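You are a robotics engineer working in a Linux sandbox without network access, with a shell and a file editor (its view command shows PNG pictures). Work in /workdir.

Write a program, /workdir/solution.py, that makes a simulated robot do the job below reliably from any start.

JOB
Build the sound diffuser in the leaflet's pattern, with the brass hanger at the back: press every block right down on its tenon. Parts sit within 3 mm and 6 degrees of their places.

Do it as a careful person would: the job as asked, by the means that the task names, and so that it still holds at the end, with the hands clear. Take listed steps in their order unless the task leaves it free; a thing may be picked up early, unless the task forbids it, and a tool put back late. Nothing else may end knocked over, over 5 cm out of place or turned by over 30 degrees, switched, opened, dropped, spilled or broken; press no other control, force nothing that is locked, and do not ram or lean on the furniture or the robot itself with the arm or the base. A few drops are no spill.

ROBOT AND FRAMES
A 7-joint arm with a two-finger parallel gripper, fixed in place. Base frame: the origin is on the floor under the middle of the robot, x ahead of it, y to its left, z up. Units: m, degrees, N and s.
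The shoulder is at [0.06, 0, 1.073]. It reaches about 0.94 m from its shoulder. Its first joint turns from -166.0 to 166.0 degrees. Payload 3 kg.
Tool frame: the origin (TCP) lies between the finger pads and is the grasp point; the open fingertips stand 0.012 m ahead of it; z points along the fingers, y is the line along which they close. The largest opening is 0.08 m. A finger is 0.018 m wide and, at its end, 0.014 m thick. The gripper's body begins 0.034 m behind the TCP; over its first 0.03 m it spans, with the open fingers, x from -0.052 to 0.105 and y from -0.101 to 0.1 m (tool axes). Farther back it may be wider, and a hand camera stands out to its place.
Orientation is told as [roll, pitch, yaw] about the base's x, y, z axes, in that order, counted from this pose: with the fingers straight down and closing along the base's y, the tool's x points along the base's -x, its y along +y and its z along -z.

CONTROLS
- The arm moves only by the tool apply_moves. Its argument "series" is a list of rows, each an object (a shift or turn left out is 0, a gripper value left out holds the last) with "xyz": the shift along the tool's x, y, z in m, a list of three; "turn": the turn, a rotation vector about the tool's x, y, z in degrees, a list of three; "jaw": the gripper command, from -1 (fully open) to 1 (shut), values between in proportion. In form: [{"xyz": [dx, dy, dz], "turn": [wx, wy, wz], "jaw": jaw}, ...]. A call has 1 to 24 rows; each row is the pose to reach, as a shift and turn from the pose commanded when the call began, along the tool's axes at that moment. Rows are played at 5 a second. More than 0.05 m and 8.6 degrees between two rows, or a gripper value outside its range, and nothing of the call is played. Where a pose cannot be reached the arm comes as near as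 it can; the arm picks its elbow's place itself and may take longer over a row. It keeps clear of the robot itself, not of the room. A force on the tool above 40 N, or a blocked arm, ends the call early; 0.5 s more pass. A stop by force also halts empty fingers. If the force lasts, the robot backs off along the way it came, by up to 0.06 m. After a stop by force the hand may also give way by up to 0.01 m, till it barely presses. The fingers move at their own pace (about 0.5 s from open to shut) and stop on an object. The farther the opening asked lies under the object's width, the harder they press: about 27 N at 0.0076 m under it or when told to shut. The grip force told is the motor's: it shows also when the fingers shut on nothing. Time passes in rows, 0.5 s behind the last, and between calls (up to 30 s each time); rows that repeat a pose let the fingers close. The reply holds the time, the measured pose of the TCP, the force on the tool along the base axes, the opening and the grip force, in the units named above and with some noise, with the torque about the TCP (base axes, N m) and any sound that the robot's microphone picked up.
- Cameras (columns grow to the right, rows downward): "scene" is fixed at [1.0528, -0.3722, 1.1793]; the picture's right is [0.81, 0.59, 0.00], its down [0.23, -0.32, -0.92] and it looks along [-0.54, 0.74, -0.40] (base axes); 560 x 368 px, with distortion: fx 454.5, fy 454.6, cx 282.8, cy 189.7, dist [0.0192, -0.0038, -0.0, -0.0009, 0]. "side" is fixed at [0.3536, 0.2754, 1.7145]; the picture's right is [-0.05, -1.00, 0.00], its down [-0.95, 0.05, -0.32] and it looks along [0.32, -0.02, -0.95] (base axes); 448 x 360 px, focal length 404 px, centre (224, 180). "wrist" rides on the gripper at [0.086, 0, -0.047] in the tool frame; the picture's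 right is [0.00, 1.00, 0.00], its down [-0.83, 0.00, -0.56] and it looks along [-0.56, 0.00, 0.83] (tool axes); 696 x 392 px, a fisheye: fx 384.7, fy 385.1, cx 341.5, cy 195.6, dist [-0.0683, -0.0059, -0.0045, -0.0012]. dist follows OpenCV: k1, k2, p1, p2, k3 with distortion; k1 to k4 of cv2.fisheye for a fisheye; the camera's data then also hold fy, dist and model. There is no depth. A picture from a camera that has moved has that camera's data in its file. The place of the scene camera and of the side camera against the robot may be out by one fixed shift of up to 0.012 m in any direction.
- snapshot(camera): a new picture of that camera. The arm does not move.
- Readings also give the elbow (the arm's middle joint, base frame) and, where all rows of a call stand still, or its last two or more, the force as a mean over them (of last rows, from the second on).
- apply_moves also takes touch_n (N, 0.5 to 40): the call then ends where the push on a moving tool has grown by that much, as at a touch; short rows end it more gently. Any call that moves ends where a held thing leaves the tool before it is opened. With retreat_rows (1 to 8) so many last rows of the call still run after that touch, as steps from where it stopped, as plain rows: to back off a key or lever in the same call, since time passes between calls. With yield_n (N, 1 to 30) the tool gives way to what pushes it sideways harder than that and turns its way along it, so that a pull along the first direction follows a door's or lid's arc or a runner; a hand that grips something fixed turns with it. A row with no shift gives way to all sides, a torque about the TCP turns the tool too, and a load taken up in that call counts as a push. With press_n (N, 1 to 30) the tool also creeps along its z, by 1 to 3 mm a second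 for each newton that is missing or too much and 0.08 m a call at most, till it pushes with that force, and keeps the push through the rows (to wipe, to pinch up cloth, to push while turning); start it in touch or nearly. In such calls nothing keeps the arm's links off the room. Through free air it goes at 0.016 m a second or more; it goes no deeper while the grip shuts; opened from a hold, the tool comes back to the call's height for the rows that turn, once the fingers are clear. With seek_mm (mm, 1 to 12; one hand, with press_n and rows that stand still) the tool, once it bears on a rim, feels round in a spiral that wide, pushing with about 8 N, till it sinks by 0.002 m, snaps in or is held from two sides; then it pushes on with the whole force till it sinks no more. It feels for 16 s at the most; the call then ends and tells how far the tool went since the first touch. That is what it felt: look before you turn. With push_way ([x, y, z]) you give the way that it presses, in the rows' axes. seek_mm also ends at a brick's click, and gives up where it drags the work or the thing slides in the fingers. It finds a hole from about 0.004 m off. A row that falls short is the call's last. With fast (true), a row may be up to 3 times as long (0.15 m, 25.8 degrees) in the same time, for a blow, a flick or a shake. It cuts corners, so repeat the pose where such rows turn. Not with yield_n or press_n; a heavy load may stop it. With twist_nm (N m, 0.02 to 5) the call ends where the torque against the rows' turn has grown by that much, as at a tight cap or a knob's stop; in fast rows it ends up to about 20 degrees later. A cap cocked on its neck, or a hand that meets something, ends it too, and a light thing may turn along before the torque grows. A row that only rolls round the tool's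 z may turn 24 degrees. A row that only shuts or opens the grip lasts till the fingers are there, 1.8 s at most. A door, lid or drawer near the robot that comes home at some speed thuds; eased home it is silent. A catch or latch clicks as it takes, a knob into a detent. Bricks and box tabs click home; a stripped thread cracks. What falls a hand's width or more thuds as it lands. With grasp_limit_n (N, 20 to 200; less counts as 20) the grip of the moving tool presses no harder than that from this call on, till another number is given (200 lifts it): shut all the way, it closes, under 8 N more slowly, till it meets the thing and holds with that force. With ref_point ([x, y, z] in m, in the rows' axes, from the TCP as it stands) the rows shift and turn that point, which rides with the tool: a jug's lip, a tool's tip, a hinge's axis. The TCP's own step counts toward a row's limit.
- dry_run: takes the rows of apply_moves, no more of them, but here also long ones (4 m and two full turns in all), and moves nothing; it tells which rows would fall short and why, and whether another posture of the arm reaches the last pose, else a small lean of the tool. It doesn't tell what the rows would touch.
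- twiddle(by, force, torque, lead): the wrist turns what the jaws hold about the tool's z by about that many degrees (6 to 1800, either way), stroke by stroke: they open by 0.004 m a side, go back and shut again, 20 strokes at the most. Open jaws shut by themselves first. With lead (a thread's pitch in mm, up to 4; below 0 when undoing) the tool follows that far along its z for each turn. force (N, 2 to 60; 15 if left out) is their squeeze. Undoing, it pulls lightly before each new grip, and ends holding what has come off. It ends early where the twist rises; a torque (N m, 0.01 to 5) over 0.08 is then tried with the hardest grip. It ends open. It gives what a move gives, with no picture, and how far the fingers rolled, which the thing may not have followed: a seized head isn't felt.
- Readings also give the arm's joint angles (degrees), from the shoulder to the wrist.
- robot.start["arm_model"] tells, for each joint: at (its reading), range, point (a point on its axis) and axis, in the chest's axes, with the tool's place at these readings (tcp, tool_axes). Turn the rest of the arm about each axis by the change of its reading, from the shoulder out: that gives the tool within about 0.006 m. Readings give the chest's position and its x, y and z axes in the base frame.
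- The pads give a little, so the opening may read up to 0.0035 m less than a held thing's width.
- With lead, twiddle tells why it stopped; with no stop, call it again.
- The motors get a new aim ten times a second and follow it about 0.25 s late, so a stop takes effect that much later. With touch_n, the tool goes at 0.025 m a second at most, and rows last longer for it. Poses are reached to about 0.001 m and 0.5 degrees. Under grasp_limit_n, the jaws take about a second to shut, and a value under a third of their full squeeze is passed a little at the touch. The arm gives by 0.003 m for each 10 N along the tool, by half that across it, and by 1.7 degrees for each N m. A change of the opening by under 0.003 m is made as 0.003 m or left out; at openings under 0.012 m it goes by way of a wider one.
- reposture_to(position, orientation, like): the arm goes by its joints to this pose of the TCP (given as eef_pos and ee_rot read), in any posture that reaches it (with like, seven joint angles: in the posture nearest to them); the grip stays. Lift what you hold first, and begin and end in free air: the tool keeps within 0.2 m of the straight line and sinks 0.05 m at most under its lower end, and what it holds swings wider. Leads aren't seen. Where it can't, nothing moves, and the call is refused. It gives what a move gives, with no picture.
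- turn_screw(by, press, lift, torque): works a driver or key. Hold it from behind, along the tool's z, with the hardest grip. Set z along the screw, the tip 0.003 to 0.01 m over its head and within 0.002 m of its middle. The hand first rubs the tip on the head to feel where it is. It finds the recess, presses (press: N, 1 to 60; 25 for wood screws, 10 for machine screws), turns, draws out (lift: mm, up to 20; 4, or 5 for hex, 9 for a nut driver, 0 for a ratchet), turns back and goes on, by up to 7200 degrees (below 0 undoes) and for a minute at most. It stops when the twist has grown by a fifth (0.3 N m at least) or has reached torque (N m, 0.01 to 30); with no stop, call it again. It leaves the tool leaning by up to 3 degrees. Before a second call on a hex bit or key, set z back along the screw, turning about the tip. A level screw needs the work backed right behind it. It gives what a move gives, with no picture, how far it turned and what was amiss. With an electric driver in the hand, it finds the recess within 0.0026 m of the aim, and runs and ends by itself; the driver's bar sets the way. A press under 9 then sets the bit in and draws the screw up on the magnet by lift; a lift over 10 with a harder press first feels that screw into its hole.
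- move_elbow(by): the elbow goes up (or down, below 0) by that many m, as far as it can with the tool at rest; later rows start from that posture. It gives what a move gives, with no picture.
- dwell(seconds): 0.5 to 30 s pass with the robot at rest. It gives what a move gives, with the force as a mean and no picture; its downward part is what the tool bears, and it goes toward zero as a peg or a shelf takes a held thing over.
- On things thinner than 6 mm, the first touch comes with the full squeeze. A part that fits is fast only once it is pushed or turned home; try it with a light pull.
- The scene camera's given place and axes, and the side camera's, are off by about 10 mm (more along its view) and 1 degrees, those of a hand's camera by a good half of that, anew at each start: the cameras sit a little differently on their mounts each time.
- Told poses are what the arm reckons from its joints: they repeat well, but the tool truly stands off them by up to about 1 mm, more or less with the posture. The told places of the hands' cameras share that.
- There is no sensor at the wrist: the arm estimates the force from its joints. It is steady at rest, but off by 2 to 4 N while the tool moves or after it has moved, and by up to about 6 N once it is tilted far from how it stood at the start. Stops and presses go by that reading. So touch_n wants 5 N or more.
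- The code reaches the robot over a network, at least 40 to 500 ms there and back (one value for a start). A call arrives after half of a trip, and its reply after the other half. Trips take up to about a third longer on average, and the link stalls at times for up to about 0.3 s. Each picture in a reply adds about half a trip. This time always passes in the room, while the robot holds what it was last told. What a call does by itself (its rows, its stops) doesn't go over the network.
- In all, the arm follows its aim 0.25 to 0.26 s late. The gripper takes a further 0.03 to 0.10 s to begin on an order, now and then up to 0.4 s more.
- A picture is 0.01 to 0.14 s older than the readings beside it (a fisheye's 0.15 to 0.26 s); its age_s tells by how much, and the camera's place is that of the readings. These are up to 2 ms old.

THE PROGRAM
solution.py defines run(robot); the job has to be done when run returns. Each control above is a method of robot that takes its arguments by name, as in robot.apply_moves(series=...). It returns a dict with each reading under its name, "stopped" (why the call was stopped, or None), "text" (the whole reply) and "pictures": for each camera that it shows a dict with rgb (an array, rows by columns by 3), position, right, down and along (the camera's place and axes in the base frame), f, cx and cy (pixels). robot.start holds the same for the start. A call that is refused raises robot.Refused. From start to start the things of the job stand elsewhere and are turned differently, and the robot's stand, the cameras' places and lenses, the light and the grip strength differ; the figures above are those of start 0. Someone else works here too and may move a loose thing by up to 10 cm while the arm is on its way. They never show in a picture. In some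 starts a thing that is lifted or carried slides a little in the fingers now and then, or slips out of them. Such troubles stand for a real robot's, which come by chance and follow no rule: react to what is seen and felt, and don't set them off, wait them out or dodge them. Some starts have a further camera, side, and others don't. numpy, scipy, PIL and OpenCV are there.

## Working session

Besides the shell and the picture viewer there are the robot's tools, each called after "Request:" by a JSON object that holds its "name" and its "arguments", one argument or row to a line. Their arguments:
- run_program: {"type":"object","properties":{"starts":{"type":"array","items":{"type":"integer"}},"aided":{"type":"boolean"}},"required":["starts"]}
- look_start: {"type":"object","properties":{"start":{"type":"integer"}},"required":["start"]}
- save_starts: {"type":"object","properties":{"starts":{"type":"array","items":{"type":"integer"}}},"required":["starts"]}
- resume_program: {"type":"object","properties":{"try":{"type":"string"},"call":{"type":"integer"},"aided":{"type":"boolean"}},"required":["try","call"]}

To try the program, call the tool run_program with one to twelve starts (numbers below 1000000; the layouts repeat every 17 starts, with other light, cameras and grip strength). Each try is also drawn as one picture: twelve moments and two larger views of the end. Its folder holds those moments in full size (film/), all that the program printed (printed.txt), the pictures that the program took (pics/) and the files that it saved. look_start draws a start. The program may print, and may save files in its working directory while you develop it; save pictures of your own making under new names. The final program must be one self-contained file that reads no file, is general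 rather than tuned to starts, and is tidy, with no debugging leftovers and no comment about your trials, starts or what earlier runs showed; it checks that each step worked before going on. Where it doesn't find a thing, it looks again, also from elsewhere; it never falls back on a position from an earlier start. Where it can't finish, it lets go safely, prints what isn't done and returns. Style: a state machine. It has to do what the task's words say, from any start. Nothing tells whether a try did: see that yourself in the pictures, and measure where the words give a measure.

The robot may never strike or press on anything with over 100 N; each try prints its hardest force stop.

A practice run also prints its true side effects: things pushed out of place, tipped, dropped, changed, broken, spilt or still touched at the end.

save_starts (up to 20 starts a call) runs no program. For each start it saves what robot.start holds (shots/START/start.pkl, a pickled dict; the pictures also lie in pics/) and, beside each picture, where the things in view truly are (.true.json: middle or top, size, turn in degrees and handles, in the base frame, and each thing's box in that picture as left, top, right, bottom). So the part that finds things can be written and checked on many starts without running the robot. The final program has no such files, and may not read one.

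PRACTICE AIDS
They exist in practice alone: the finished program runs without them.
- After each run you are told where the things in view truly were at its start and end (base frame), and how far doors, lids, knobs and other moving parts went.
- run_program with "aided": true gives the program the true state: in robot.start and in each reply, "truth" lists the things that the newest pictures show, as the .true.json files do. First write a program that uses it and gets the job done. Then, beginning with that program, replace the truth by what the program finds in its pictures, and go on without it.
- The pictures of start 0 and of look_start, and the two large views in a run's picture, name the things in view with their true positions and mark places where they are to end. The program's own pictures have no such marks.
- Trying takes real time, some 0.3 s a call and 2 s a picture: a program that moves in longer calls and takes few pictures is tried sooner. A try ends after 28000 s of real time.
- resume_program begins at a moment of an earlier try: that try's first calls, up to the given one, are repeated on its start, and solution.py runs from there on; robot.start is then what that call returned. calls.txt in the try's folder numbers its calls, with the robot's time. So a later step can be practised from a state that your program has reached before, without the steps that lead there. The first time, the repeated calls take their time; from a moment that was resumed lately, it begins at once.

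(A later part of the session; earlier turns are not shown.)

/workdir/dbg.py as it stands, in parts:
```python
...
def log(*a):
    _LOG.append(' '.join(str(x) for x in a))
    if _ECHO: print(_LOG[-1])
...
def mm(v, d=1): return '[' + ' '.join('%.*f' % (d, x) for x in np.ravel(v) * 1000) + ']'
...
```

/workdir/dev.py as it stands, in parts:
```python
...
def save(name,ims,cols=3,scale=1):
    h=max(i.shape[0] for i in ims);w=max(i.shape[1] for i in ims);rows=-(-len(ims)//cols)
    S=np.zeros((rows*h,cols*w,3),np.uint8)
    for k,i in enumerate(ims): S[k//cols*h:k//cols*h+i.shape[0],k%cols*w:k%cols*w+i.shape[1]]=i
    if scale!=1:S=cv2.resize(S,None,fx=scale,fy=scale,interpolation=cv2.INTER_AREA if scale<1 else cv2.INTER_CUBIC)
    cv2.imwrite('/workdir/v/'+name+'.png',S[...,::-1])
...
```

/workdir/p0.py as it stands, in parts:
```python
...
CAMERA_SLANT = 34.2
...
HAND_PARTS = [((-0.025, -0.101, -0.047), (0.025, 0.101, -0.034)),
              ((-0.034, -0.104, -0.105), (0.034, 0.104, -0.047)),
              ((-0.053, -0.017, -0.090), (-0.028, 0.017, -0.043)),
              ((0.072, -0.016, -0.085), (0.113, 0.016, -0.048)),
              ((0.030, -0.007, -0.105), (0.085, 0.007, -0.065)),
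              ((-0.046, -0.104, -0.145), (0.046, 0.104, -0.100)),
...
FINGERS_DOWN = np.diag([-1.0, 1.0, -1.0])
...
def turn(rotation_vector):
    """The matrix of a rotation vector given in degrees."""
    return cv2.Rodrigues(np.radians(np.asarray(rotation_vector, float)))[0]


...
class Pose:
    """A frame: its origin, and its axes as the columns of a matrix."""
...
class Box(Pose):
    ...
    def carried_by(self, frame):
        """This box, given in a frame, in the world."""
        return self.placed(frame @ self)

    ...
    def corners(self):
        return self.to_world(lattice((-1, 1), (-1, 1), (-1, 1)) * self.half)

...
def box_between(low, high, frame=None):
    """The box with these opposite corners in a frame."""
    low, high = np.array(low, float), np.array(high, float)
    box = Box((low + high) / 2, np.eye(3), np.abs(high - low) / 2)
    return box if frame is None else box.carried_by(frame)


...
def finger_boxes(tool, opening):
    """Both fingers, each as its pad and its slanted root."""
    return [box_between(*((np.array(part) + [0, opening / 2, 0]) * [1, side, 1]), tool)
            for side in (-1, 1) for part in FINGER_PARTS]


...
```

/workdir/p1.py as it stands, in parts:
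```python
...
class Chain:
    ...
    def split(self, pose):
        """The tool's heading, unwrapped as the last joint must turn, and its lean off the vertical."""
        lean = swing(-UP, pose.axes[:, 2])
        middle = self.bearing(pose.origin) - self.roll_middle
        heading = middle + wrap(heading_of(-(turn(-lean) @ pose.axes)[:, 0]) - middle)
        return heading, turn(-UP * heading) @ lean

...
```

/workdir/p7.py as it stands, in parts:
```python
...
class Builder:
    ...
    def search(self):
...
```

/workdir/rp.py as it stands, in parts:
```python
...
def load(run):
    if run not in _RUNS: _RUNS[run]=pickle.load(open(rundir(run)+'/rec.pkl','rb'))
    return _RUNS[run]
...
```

```bash
cd /workdir && export OMP_NUM_THREADS=1 && cat > /tmp/a.py <<'E'
exec(open('/workdir/rp.py').read()); _ECHO=False
for d in sorted(glob.glob('runs/0[01][0-9]_*')):
    a=os.path.basename(d)
    if not os.path.exists(d+'/rec.pkl'): continue
    st,rec=load(a); prev=st; t0=None
    for i,(n,k,r) in enumerate(rec,1):
        if n=='snapshot': continue
        if 'series' in k and k['series'][-1].get('jaw')==1 and r['gripper_width']>.02: t0=r['clock']; p0=np.array(r['eef_pos'])
        if r['stopped'] and 'force on the tool' not in r['stopped']:
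            print(a,i,'t+%.1f'%(r['clock']-(t0 or 0)),'prev t+%.1f'%(prev['clock']-(t0 or 0)),'from grasp',mm(np.array(r['eef_pos'])-p0,0),'rows',len(k.get('series',[])),r['stopped'][:90],[l for l in r['text'].split('\n') if l.startswith('heard')])
        prev=r
E
python3 /tmp/a.py; python3 rep.py 010 0
```

```text
009_start1 129 t+19.9 prev t+15.8 from grasp [-152 48 19] rows 3 stopped in row 3: it sank and bears again, or is held from two sides; the commanded pose i []
009_start1 296 t+21.0 prev t+18.0 from grasp [76 267 27] rows 3 stopped in row 3: it sank and bears again, or is held from two sides; the commanded pose i []
009_start2 92 t+28.4 prev t+20.4 from grasp [-263 115 18] rows 3 stopped in row 3: it sank and bears again, or is held from two sides; the commanded pose i ['heard: snap']
009_start3 296 t+21.5 prev t+18.7 from grasp [51 295 27] rows 3 stopped in row 3: it sank and bears again, or is held from two sides; the commanded pose i []
010_start10 54 t+18.4 prev t+15.0 from grasp [-261 228 18] rows 3 stopped in row 3: it sank and bears again, or is held from two sides; the commanded pose i ['heard: snap']
010_start10 114 t+19.7 prev t+11.6 from grasp [-128 115 18] rows 3 stopped in row 3: it sank and bears again, or is held from two sides; the commanded pose i ['heard: snap']
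010_start10 392 t+1.4 prev t+0.0 from grasp [0 -1 30] rows 2 stopped in row 2: the held thing left the tool; the commanded pose is now the measured one []
010_start10 413 t+3.3 prev t+1.2 from grasp [3 -3 138] rows 20 stopped in row 5: the held thing left the tool; the commanded pose is now the measured one []
010_start10 479 t+3.5 prev t+1.2 from grasp [-22 24 137] rows 14 stopped in row 5: the held thing left the tool; the commanded pose is now the measured one ['heard: thud']
010_start10 594 t+3.5 prev t+1.2 from grasp [-0 0 126] rows 24 stopped in row 3: the held thing left the tool; the commanded pose is now the measured one []
010_start2 43 t+20.8 prev t+13.2 from grasp [-205 351 18] rows 3 stopped in row 3: it sank and bears again, or is held from two sides; the commanded pose i ['heard: snap']
010_start2 57 t+1.4 prev t+0.0 from grasp [0 -0 40] rows 3 stopped in row 3: the held thing left the tool; the commanded pose is now the measured one []
010_start2 174 t+4.6 prev t+1.2 from grasp [-213 120 128] rows 16 stopped in row 11: the held thing left the tool; the commanded pose is now the measured on []
010_start2 298 t+1.2 prev t+0.0 from grasp [0 0 30] rows 2 stopped in row 2: the held thing left the tool; the commanded pose is now the measured one []
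010_start2 487 t+1.4 prev t+0.0 from grasp [-0 1 30] rows 2 stopped in row 2: the held thing left the tool; the commanded pose is now the measured one []
010_start2 552 t+4.8 prev t+1.1 from grasp [248 -180 137] rows 17 stopped in row 13: the held thing left the tool; the commanded pose is now the measured on ['heard: thud']
010_start2 625 t+1.2 prev t+0.0 from grasp [-1 -0 29] rows 2 stopped in row 2: the held thing left the tool; the commanded pose is now the measured one []
010_start2 686 t+3.9 prev t+1.2 from grasp [-0 4 151] rows 24 stopped in row 7: the held thing left the tool; the commanded pose is now the measured one ['heard: thud']
010_start2 726 t+3.5 prev t+1.2 from grasp [0 -1 180] rows 24 stopped in row 5: the held thing left the tool; the commanded pose is now the measured one []
010_start6 48 t+15.3 prev t+12.0 from grasp [-264 116 18] rows 3 stopped in row 3: it sank and bears again, or is held from two sides; the commanded pose i ['heard: snap']
010_start6 300 t+22.5 prev t+15.1 from grasp [-136 183 18] rows 3 stopped in row 3: it sank and bears again, or is held from two sides; the commanded pose i ['heard: snap']
010_start7 45 t+13.5 prev t+10.8 from grasp [-263 116 18] rows 3 stopped in row 3: it sank and bears again, or is held from two sides; the commanded pose i ['heard: snap']
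010_start7 123 t+3.2 prev t+1.2 from grasp [-55 17 67] rows 16 stopped in row 7: the held thing left the tool; the commanded pose is now the measured one []
010_start7 212 t+14.3 prev t+11.1 from grasp [-273 172 19] rows 3 stopped in row 3: it sank and bears again, or is held from two sides; the commanded pose i []
010_start7 335 t+27.8 prev t+13.0 from grasp [229 -83 17] rows 3 stopped in row 3: it sank and bears again, or is held from two sides; the commanded pose i ['heard: snap']
010_start8 65 t+3.8 prev t+1.2 from grasp [-109 188 126] rows 18 stopped in row 9: the held thing left the tool; the commanded pose is now the measured one []
010_start9 83 t+19.0 prev t+11.8 from grasp [-151 116 18] rows 3 stopped in row 3: it sank and bears again, or is held from two sides; the commanded pose i ['heard: snap']
010_start9 165 t+21.7 prev t+13.8 from grasp [-263 46 18] rows 3 stopped in row 3: it sank and bears again, or is held from two sides; the commanded pose i ['heard: snap']
010_start9 211 t+15.9 prev t+12.6 from grasp [183 -172 19] rows 3 stopped in row 3: it sank and bears again, or is held from two sides; the commanded pose i []
010_start9 268 t+13.2 prev t+10.1 from grasp [-75 150 19] rows 3 stopped in row 3: it sank and bears again, or is held from two sides; the commanded pose i []
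012_start2 13 t+3.1 prev t+0.0 from grasp [-0 -1 69] rows 24 stopped in row 13: the held thing left the tool; the commanded pose is now the measured on ['heard: thud']
013_start2 37 t+1.6 prev t+0.0 from grasp [0 -0 50] rows 21 stopped in row 5: the held thing left the tool; the commanded pose is now the measured one []
== 010_start10 cam [1.9 -1.2 4.9] [-0.6 -0.5 -0.1] cast [0.22 -0.
  B B-12 pa:t B pa:t24 B T T T pa:o T C C C ! C pa:o pr:c_44 C ! C ! C O O ! O pr:o_ pr:o_24 O pr:o_ pr:o_25 ! pr:o_25 O
  ins stops 2 of 16 seeks 2 2nd press 0 snaps 16 heard [': thud']
== 010_start2 cam [3.0 -5.0 5.5] [0.1 0.3 0.3] cast [0.27 -0.43 
  B-12 pa:t ! pa:t B pa:o B pa:t24 B ! B T T pr:t_24 pr:t_55 T ! T pr:t_10 pr:t_54 T C C C pr:c_ pr:c_45 C ! C O O ! O pr:o_ pr:o_35 O ! O pr:o_ pr:o_24 ! pr:o_ pr:o_24 !
  ins stops 1 of 15 seeks 1 2nd press 0 snaps 15 heard [': thud', ': thud']
== 010_start4 cam [0.8 -5.4 10.0] [-0.0 0.2 0.0] cast [0.20 -0.3
  B B-11 pa:t B pa:o B-11 T pa:o T pa:c pr:t_-24 T pa:c pr:t_12 pr:t_-25 T-11 C C C11 pr:c_35 pr:c_-34 C O O O O-12
  ins stops 0 of 16 seeks 0 2nd press 0 snaps 16 heard []
== 010_start5 cam [-5.1 -15.9 21.8] [-0.7 0.0 0.2] cast [0.28 -0
  
  ins stops 0 of 0 seeks 0 2nd press 0 snaps 0 heard []
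== 010_start6 cam [-5.0 2.3 8.6] [0.6 1.0 0.0] cast [0.22 -0.36 
  B B B-11 pa:o B pa:o T pa:o T pa:o T pr:t_ pr:t_-25 T C C C pr:c_ pr:c_-25 C O O O O
  ins stops 2 of 16 seeks 2 2nd press 0 snaps 16 heard []
== 010_start7 cam [3.4 0.9 -1.0] [0.6 -0.1 0.3] cast [0.26 -0.47
  B B B-11 pa:o B ! B T pa:o T pa:o T pr:t_-29 T C C C C ! C O O O pr:o_-24 O
  ins stops 3 of 16 seeks 3 2nd press 0 snaps 16 heard []
== 010_start8 cam [-2.9 3.8 -5.8] [0.2 0.5 -0.4] cast [0.40 -0.5
  B B-12 ! pa:t B ! pa:o B pa:t25 B !
  ins stops 0 of 3 seeks 0 2nd press 0 snaps 3 heard []
== 010_start9 cam [1.4 -0.2 -2.2] [0.8 0.4 0.7] cast [0.22 -0.42
  B-12 pa:o B pa:o pa:t B B-12 T T pr:t_ pr:t_54 T pr:t_12 pr:t_-25 T C C C pr:c_24 pr:c_-24 C O O pr:o_-25 O pr:o_ pr:o_24 O
  ins stops 4 of 16 seeks 4 2nd press 0 snaps 16 heard []
```

```bash
cd /workdir && for d in runs/009_* runs/01*; do grep -H "hand " $d/log.txt 2>/dev/null | python3 -c "
import sys,re
for l in sys.stdin:
    m=re.search(r' d\[(.*?)\] rot\[(.*?)\]',l)
    if not m: print(l.strip()); continue
    d=[float(x) for x in m[1].split()]; r=[float(x) for x in m[2].split()]
    if max(map(abs,d))>3 or abs(r[1])>4: print(l.strip().replace('/log.txt',''))
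"; done; tail -30 runs/013_start2/printed.txt | cut -c1-200; tail -20 runs/012_start2/printed.txt | cut -c1-200; ls runs/010_start9 runs/010_start9/film
```

```text
runs/009_start1:    hand [6.9 0.1 2.7] d[5.1 1.0 -4.5] rot[-0.2 -0.1 0.1] ev0.58
runs/009_start1:    hand [1.7 1.9 7.6] d[-4.0 1.4 5.2] rot[0.5 2.9 0.3] ev0.61
runs/009_start1:    hand [0.4 1.0 5.4] d[2.7 -0.7 -5.2] rot[1.1 -1.5 0.3] ev0.59
runs/009_start1:    hand [-2.5 -0.8 10.3] d[-2.9 -1.8 4.9] rot[-0.6 0.8 -0.4] ev0.75
runs/009_start2/log.txt:    hand NONE
runs/009_start2/log.txt:    hand NONE
runs/009_start3:    hand [3.3 0.3 3.5] d[3.7 1.3 -4.3] rot[-0.5 -3.9 -0.3] ev0.50
runs/009_start3:    hand [-0.3 1.9 7.6] d[-3.6 1.6 4.1] rot[0.4 3.2 0.1] ev0.69
runs/011_start2:    hand [-1.1 0.4 18.4] d[-1.3 0.4 18.0] rot[0.2 0.1 0.1] ev0.48
runs/011_start2:    hand [-1.1 0.4 28.9] d[-0.1 0.0 10.5] rot[-0.1 0.2 0.1] ev0.74
-1 0 0 DROP(5:) -1 -1 -1 -1 -2 -2 -2 -2 24 0 -2 -2 -2 -2 -2 -2 -2 0 0 0 -1 -2 -1 0 0 -2 1 0 1 0 0 7
mounted 1 setbacks 0 grasps 2 calls 241 real 791
0 DROP(in row 13:) lost
mounted 1 setbacks 0 grasps 1 calls 16 real 38
runs/010_start9:
calls.txt
film
film.png
log.txt
pics
printed.txt
rec.pkl
solution.py
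states.pkl

runs/010_start9/film:
00_0s.png
01_40s.png
02_90s.png
03_128s.png
04_183s.png
05_259s.png
06_321s.png
07_452s.png
08_625s.png
09_819s.png
10_908s.png
11_1052s.png
```

```bash
cd /workdir && python3 -c "
import cv2,json,numpy as np
im=cv2.imread('start0/pics/000_scene.png'); print(im.shape)
print(cv2.imread('runs/010_start9/film/03_128s.png').shape)
"; ls runs/002_start0/pics runs/003_start0/pics runs/004_start0/pics runs/005_start0/pics | tr '\n' ' ' | cut -c1-1500; ls v | tr '\n' ' '
```

```text
(368, 560, 3)
(400, 640, 3)
runs/002_start0/pics: 000_scene.json 000_scene.png 000_side.json 000_side.png 000_wrist.json 000_wrist.png 003_wrist.json 003_wrist.png 007_wrist.json 007_wrist.png 010_wrist.json 010_wrist.png 014_wrist.json 014_wrist.png 017_wrist.json 017_wrist.png 021_wrist.json 021_wrist.png  runs/003_start0/pics: 000_scene.json 000_scene.png 000_side.json 000_side.png 000_wrist.json 000_wrist.png 003_wrist.json 003_wrist.png 006_wrist.json 006_wrist.png 008_wrist.json 008_wrist.png 011_wrist.json 011_wrist.png 013_wrist.json 013_wrist.png 016_wrist.json 016_wrist.png 018_wrist.json 018_wrist.png 020_wrist.json 020_wrist.png 023_wrist.json 023_wrist.png 025_wrist.json 025_wrist.png 028_wrist.json 028_wrist.png 030_wrist.json 030_wrist.png 045_wrist.json 045_wrist.png 047_wrist.json 047_wrist.png 048_scene.json 048_scene.png  runs/004_start0/pics: 000_scene.json 000_scene.png 000_side.json 000_side.png 000_wrist.json 000_wrist.png 003_wrist.json 003_wrist.png 007_wrist.json 007_wrist.png 012_wrist.json 012_wrist.png 021_wrist.json 021_wrist.png 024_wrist.json 024_wrist.png 027_wrist.json 027_wrist.png 030_wrist.json 030_wrist.png 035_wrist.json 035_wrist.png 044_wrist.json 044_wrist.png 048_wrist.json 048_wrist.png 050_wrist.json 050_wrist.png 054_wrist.json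 054_wrist.png 059_wrist.json 059_wrist.png 068_wrist.json 068_wrist.png 071_wrist.json 071_wrist.png 074_wrist.json 074_wrist.png 077_wrist.json 077_wrist.png 082_wrist.json 082_wrist.png 086_wrist.json 086_wrist.png 089_wrist.json 08
a.png b.png col.png ends.png lab.png leaf.png pat.png s3.png s5.png sc.png scene_a.png scene_b.png side.png 
```

View /workdir/runs/010_start9/film.png

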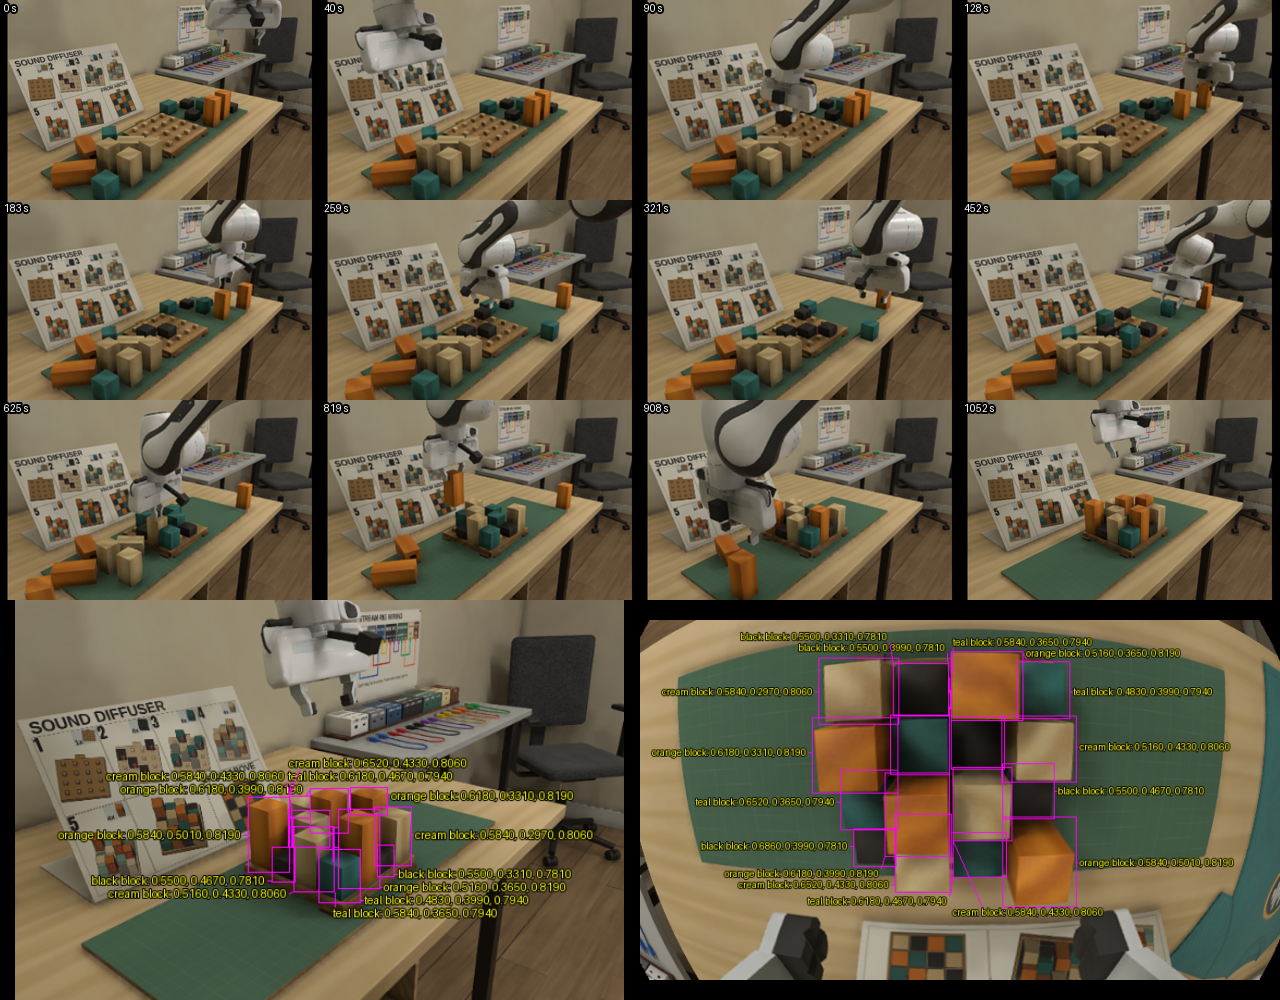

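View /workdir/v/scene_a.png

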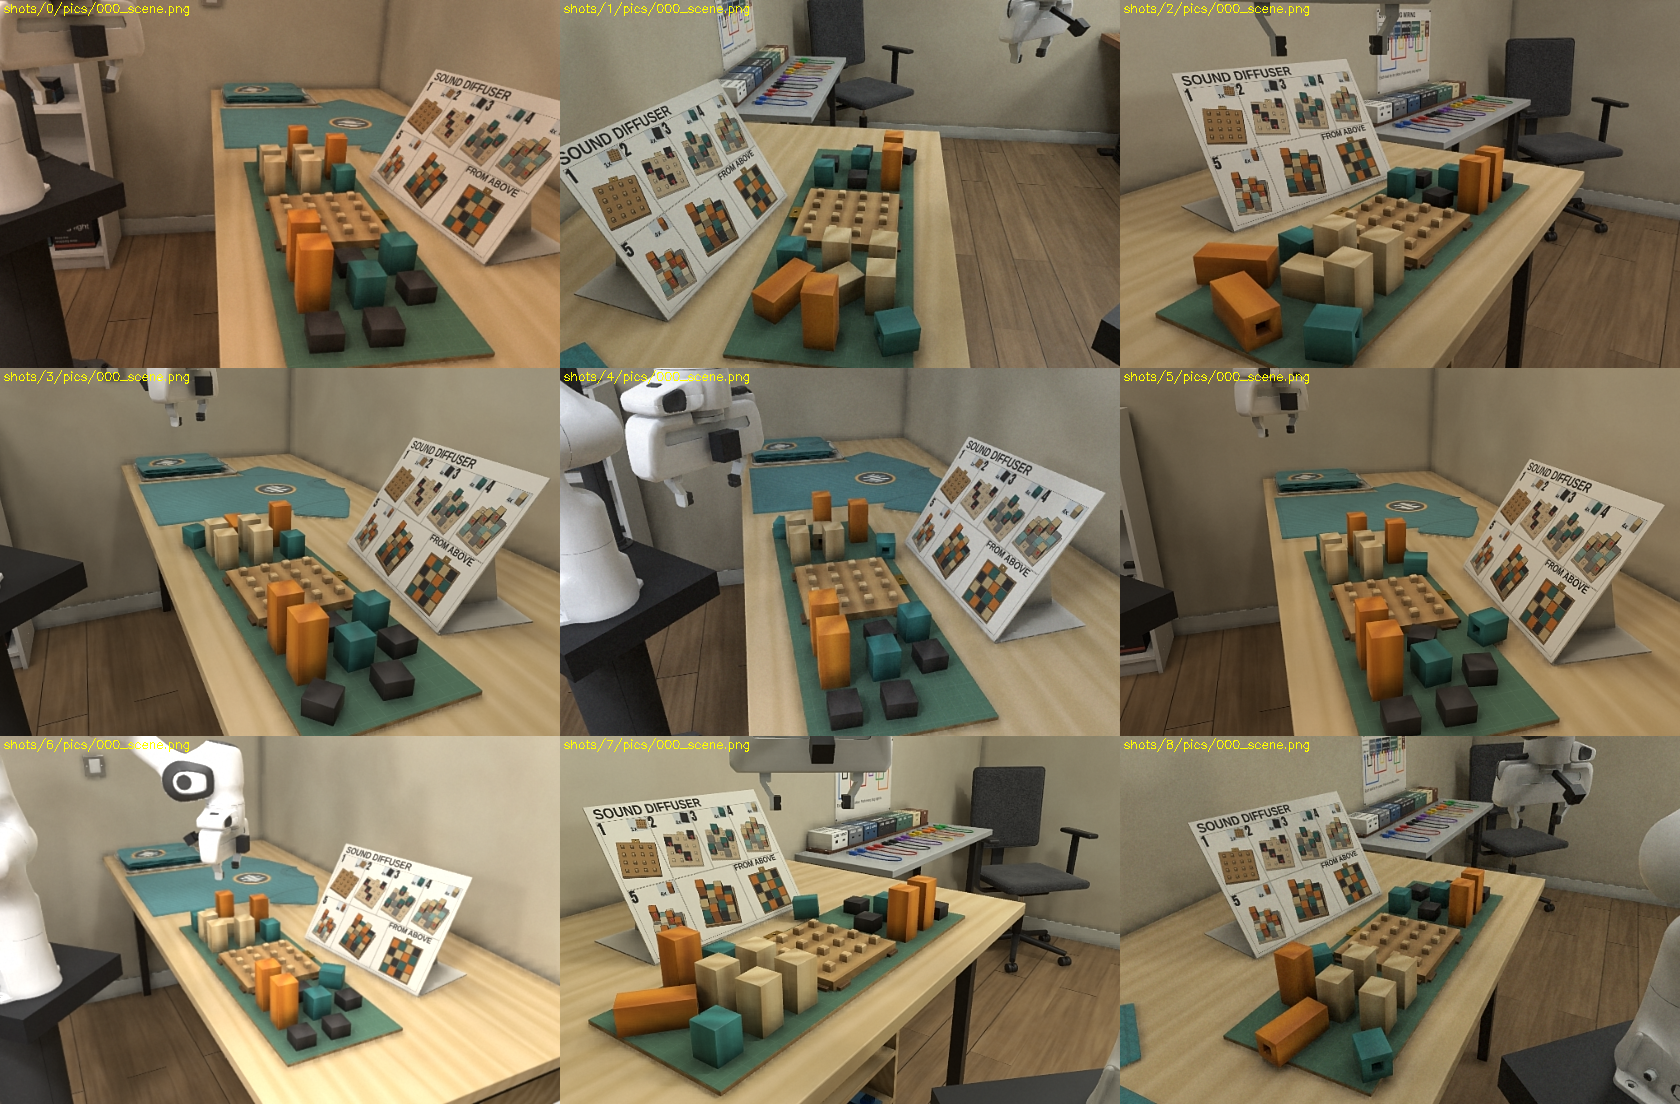

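```bash
cd /workdir && ls runs/00[2-8]*/pics/*scene.png; cat runs/005_start0/calls.txt | head -20 | cut -c1-200
```

```text
runs/002_start0/pics/000_scene.png
runs/003_start0/pics/000_scene.png
runs/003_start0/pics/048_scene.png
runs/004_start0/pics/000_scene.png
runs/005_start0/pics/000_scene.png
runs/005_start0/pics/002_scene.png
runs/005_start0/pics/004_scene.png
runs/005_start0/pics/006_scene.png
runs/005_start0/pics/008_scene.png
runs/005_start0/pics/010_scene.png
runs/005_start0/pics/012_scene.png
runs/005_start0/pics/014_scene.png
runs/006_start0/pics/000_scene.png
runs/006_start1/pics/000_scene.png
runs/006_start2/pics/000_scene.png
runs/006_start3/pics/000_scene.png
runs/006_start4/pics/000_scene.png
runs/006_start5/pics/000_scene.png
runs/006_start6/pics/000_scene.png
runs/006_start7/pics/000_scene.png
runs/006_start8/pics/000_scene.png
runs/007_start0/pics/000_scene.png
runs/008_start0/pics/000_scene.png
1 2.8 s apply_moves
2 2.9 s snapshot
3 5.1 s apply_moves
4 5.2 s snapshot
5 7.4 s apply_moves
6 7.5 s snapshot
7 9.7 s apply_moves
8 9.8 s snapshot
9 12.1 s apply_moves
10 12.1 s snapshot
11 14.4 s apply_moves
12 14.5 s snapshot
13 16.7 s apply_moves
14 16.8 s snapshot
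15 19.8 s apply_moves
16 22.6 s apply_moves
17 24.8 s apply_moves
18 26.3 s apply_moves
19 27.8 s apply_moves
20 29.1 s apply_moves
```

```bash
cd /workdir && python3 -c "
import cv2,numpy as np
ims=[cv2.imread('runs/005_start0/pics/%03d_scene.png'%i) for i in (2,4,6,8,10,12)]
cv2.imwrite('v/a.png',np.vstack([np.hstack(ims[:3]),np.hstack(ims[3:])]))
"; cat runs/005_start0/printed.txt | head -12 | cut -c1-200
```

```text
go 2.8 [0.8001, -0.0496, 0.9499] [-0.2, 0.1, -54.1] err [ 0.1  0.4 -0.1] [-0.   0.2 -0.1] F [-1.8, -0.1, 1.8] T [0.06, -0.23, -0.17] w 0.08 0.0 q [-1.6, 42.2, -3.2, 73.9, 2.3, 64.1, 49.1] None ['mean 
go 5.1 [0.8003, -0.0499, 0.9503] [-0.1, 0.0, -10.1] err [0.3 0.1 0.3] [-0.1  0.  -0.1] F [-1.5, 0.2, 0.1] T [-0.07, -0.08, -0.25] w 0.08 0.0 q [-6.6, 42.1, 3.9, 74.1, -3.0, 63.9, 7.7] None ['mean forc
go 7.4 [0.7999, -0.0501, 0.9498] [-0.3, 0.1, 35.8] err [-0.1 -0.1 -0.2] [-0.3 -0.1 -0.2] F [-2.1, -0.4, 0.4] T [0.08, -0.13, -0.07] w 0.08 0.0 q [-11.7, 42.5, 11.3, 74.3, -8.7, 64.0, -35.4] None ['mea
go 9.7 [0.8, -0.05, 0.95] [-0.1, 0.2, 80.9] err [0. 0. 0.] [-0.2 -0.1 -0.1] F [-1.5, -0.3, 0.3] T [-0.18, -0.15, -0.16] w 0.08 0.1 q [-16.7, 43.4, 18.5, 74.0, -14.2, 64.7, -77.8] None ['mean force: [-
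go 12.1 [0.8005, -0.0501, 0.9499] [0.2, 0.0, 126.1] err [ 0.5 -0.1 -0.1] [-0.1  0.2  0.1] F [-1.3, -0.1, -0.1] T [-0.03, -0.1, -0.07] w 0.08 0.0 q [-21.4, 45.1, 25.6, 73.3, -19.7, 66.0, -120.5] None [
go 14.4 [0.8002, -0.0506, 0.9506] [0.1, -0.1, 170.2] err [ 0.2 -0.6  0.6] [-0.1  0.1  0.2] F [-1.8, -0.7, 0.6] T [-0.02, -0.22, -0.07] w 0.08 0.2 q [-25.8, 46.8, 32.3, 73.1, -25.1, 67.2, -162.2] None 
go 16.7 [0.8, -0.05, 0.9505] [0.1, 0.0, -144.0] err [0.  0.  0.5] [-0.1 -0.1  0. ] F [-2.0, -0.5, 0.2] T [-0.08, -0.01, -0.14] w 0.08 0.0 q [-30.9, 49.6, 40.9, 72.8, -32.4, 68.9, -204.7] None ['mean f
go 19.8 [0.5999, 0.0998, 0.9998] [0.1, 0.3, 130.1] err [-0.1 -0.2 -0.2] [-0.3 -0.1  0.1] F [-1.0, -1.0, 0.5] T [0.09, 0.02, -0.05] w 0.08 0.0 q [-31.5, 6.6, 42.8, 123.6, -6.0, 51.8, -115.3] None []
go 22.6 [0.5001, 0.2, 1.0001] [-0.3, -0.2, 44.9] err [0.1 0.  0.1] [-0.1 -0.4 -0.1] F [-0.3, -0.6, 0.9] T [-0.04, 0.03, 0.05] w 0.08 0.0 q [-26.9, -9.2, 50.9, 136.6, 9.2, 49.3, -27.3] None []
===== (0.48, 0.39) 0.08 (0, 0) 0 None 25
go 24.8 [0.48, 0.3897, 0.9192] [-0.1, 0.1, 42.1] err [ 0.  -0.3 -0.8] [-0.1  0.   0.1] F [-0.8, -0.6, 0.3] T [0.0, -0.08, -0.06] w 0.0659 0.1 q [-4.4, 23.8, 48.8, 120.8, -25.1, 46.0, 17.7] None ['mean
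go 26.3 [0.4806, 0.3899, 0.8188] [0.0, 0.1, 42.1] err [ 0.6 -0.1 -0.2] [-0.1  0.1  0.1] F [-2.3, -0.3, 0.9] T [-0.07, -0.16, -0.09] w 0.0659 0.1 q [3.2, 35.7, 38.9, 119.7, -37.3, 37.3, 25.5] None []
```

View /workdir/v/a.png

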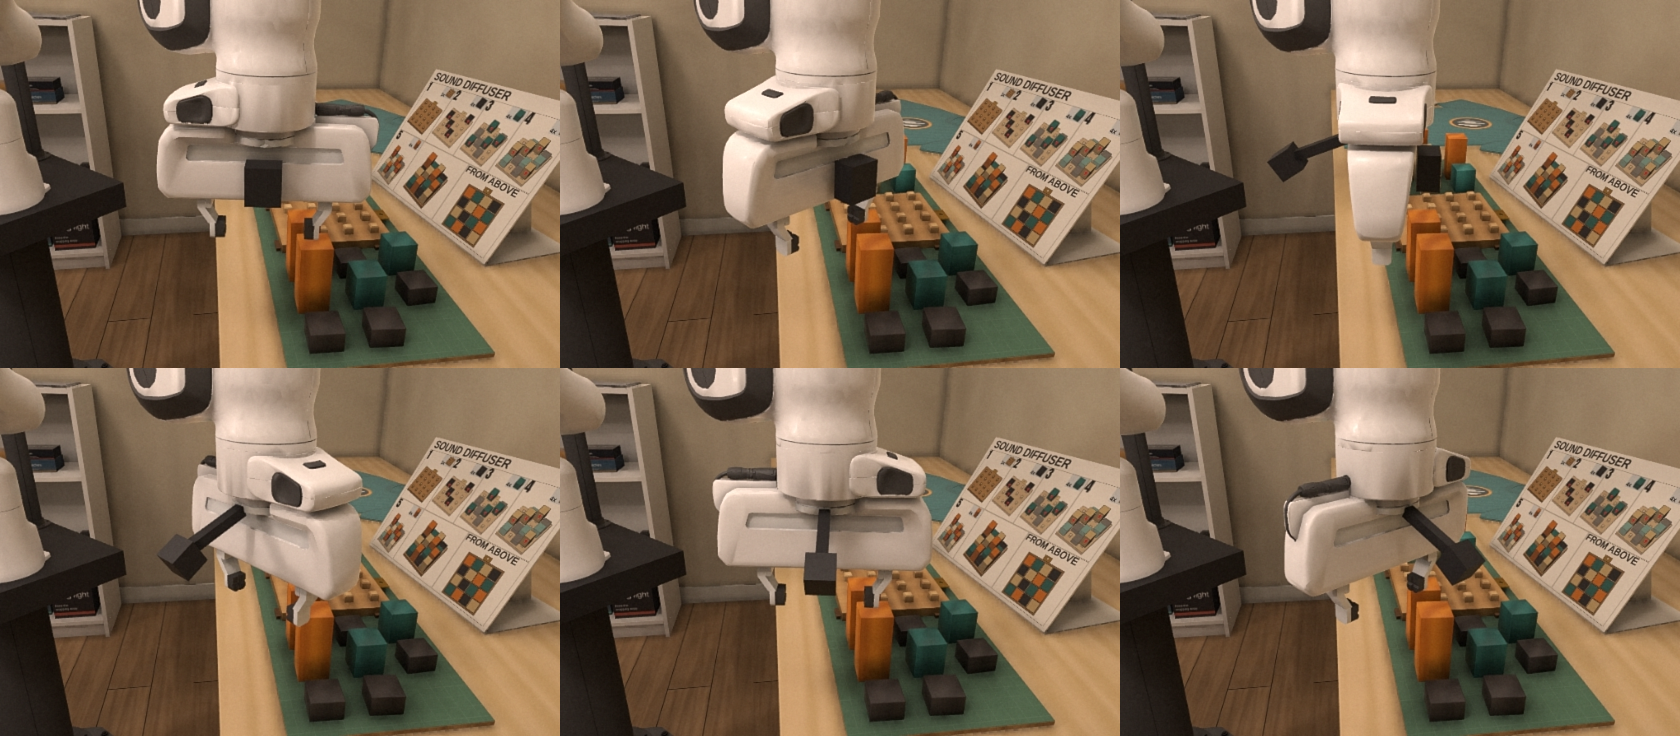

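```bash
cd /workdir && cat > /tmp/a.py <<'E'
exec(open('/workdir/dev.py').read())
P={4:([0.8003,-0.0499,0.9503],[-0.1,0,-10.1]),6:([0.7999,-0.0501,0.9498],[-0.3,0.1,35.8]),8:([0.8,-0.05,0.95],[-0.1,0.2,80.9]),10:([0.8005,-0.0501,0.9499],[0.2,0,126.1]),12:([0.8002,-0.0506,0.9506],[0.1,-0.1,170.2]),14:([0.8,-0.05,0.9505],[0.1,0,-144])}
out=[]
for i in (6,8,12,14):
    j=json.load(open('runs/005_start0/pics/%03d_scene.json'%i)); im=cv2.imread('runs/005_start0/pics/%03d_scene.png'%i)[...,::-1]
    tool=Pose(np.array(P[i][0]),Rotation.from_euler('xyz',P[i][1],degrees=True).as_matrix()@FINGERS_DOWN)
    R=np.array([j['right'],j['down'],j['along']]); K=np.array([[j['f'],0,j['cx']],[0,j.get('fy',j['f']),j['cy']],[0,0,1]])
    off=np.array(eval(sys.argv[1]))
    pr=lambda p:cv2.projectPoints((p-j['position'])@R.T,np.zeros(3),np.zeros(3),K,np.array(j['dist']))[0][:,0]+off
    S=4; im=cv2.resize(im,None,fx=S,fy=S,interpolation=cv2.INTER_CUBIC); im=np.clip(im*1.4,0,255).astype(np.uint8)
    cam=Box(np.array(eval(sys.argv[2])),turn([0,-CAMERA_SLANT,0]),np.array([.015,.015,.012])).carried_by(tool)
    for b,c in [(cam,(255,255,0))]+[(b,(0,255,255)) for b in finger_boxes(tool,.08)[::3]]+[(box_between(*HAND_PARTS[2],tool),(0,255,0)),(box_between(*HAND_PARTS[0],tool),(255,0,0))]:
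        q=((pr(b.corners())+.5)*S-.5).astype(int)
        for a in range(8):
            for k in (1,2,4):
                if not a&k: cv2.line(im,tuple(q[a].tolist()),tuple(q[a|k].tolist()),c,1)
    out.append(im[110*S:275*S,135*S:385*S])
save('a',out,2,0.85)
E
python3 /tmp/a.py "[0,0]" "[0.099,0,-0.066]"
```

```text
(no output)
```

View /workdir/v/a.png

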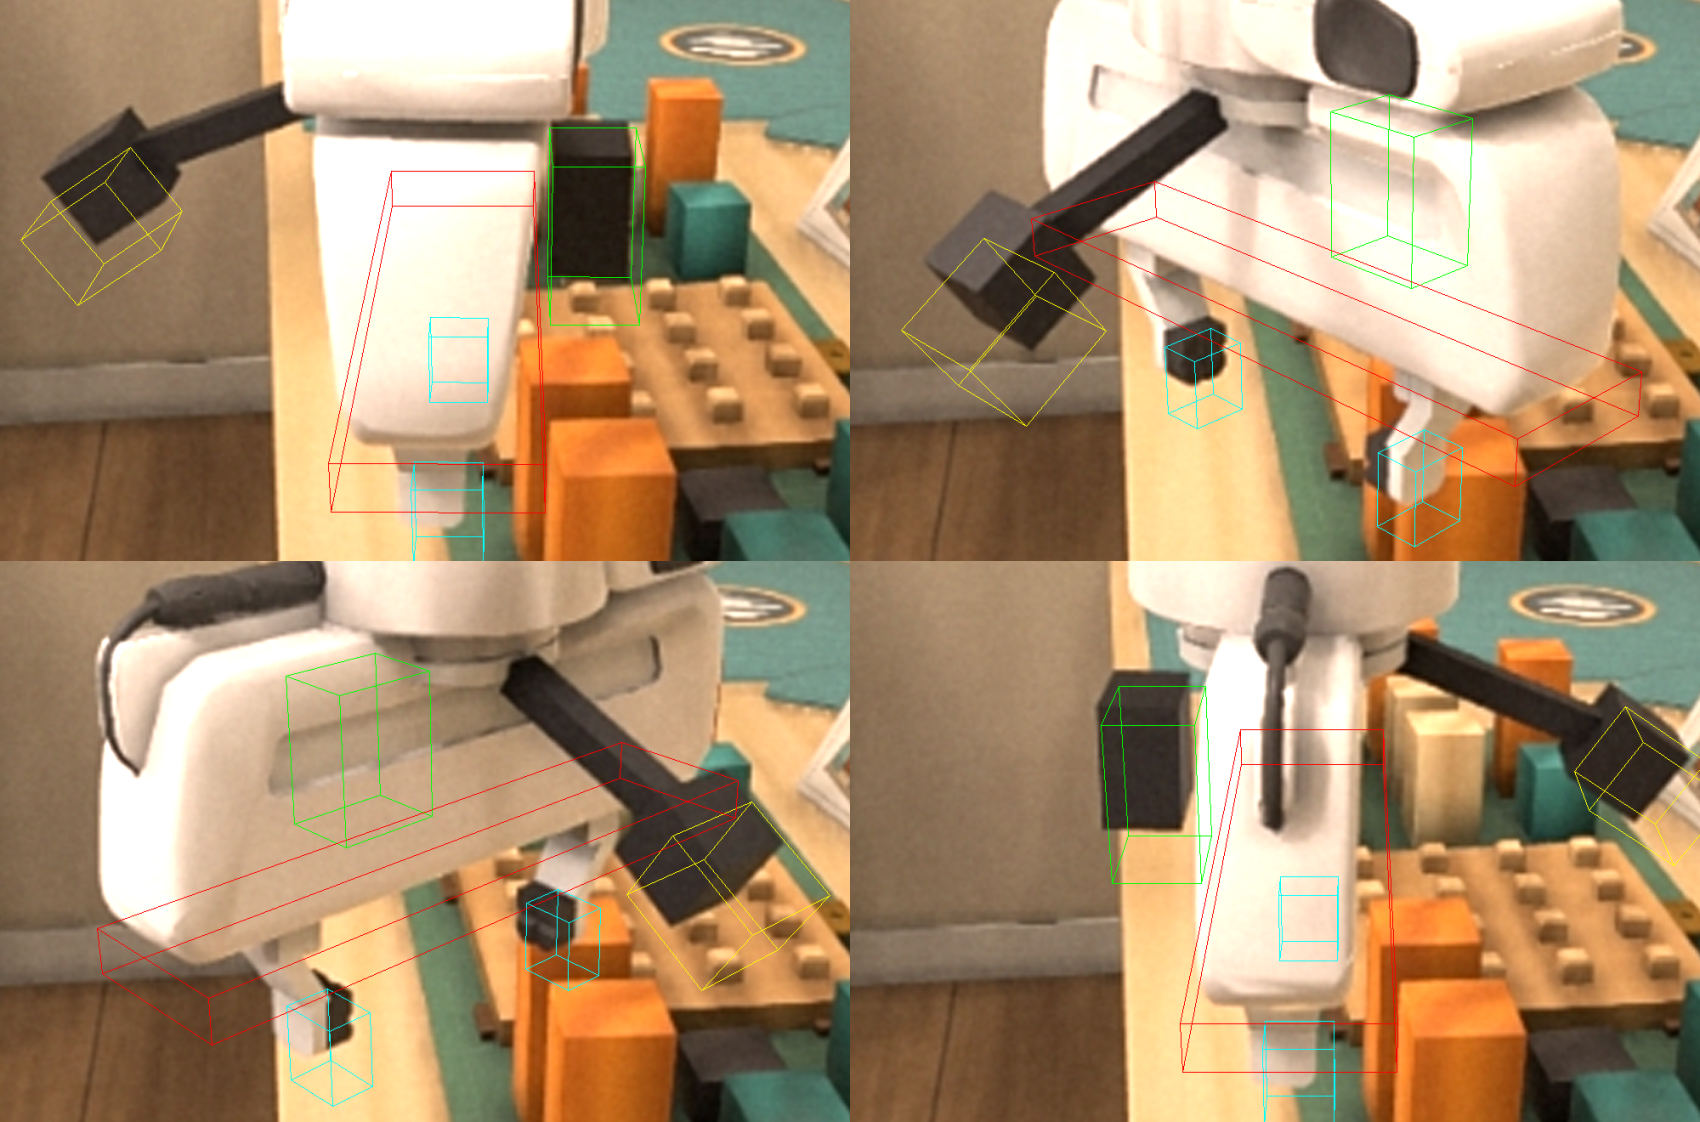

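```bash
cd /workdir && sed -i 's/\[.015,.015,.012\]/[.0135,.015,.0125]/' /tmp/a.py && python3 /tmp/a.py "[-4.5,-11.5]" "[0.093,0,-0.0675]"
```

```text
(no output)
```

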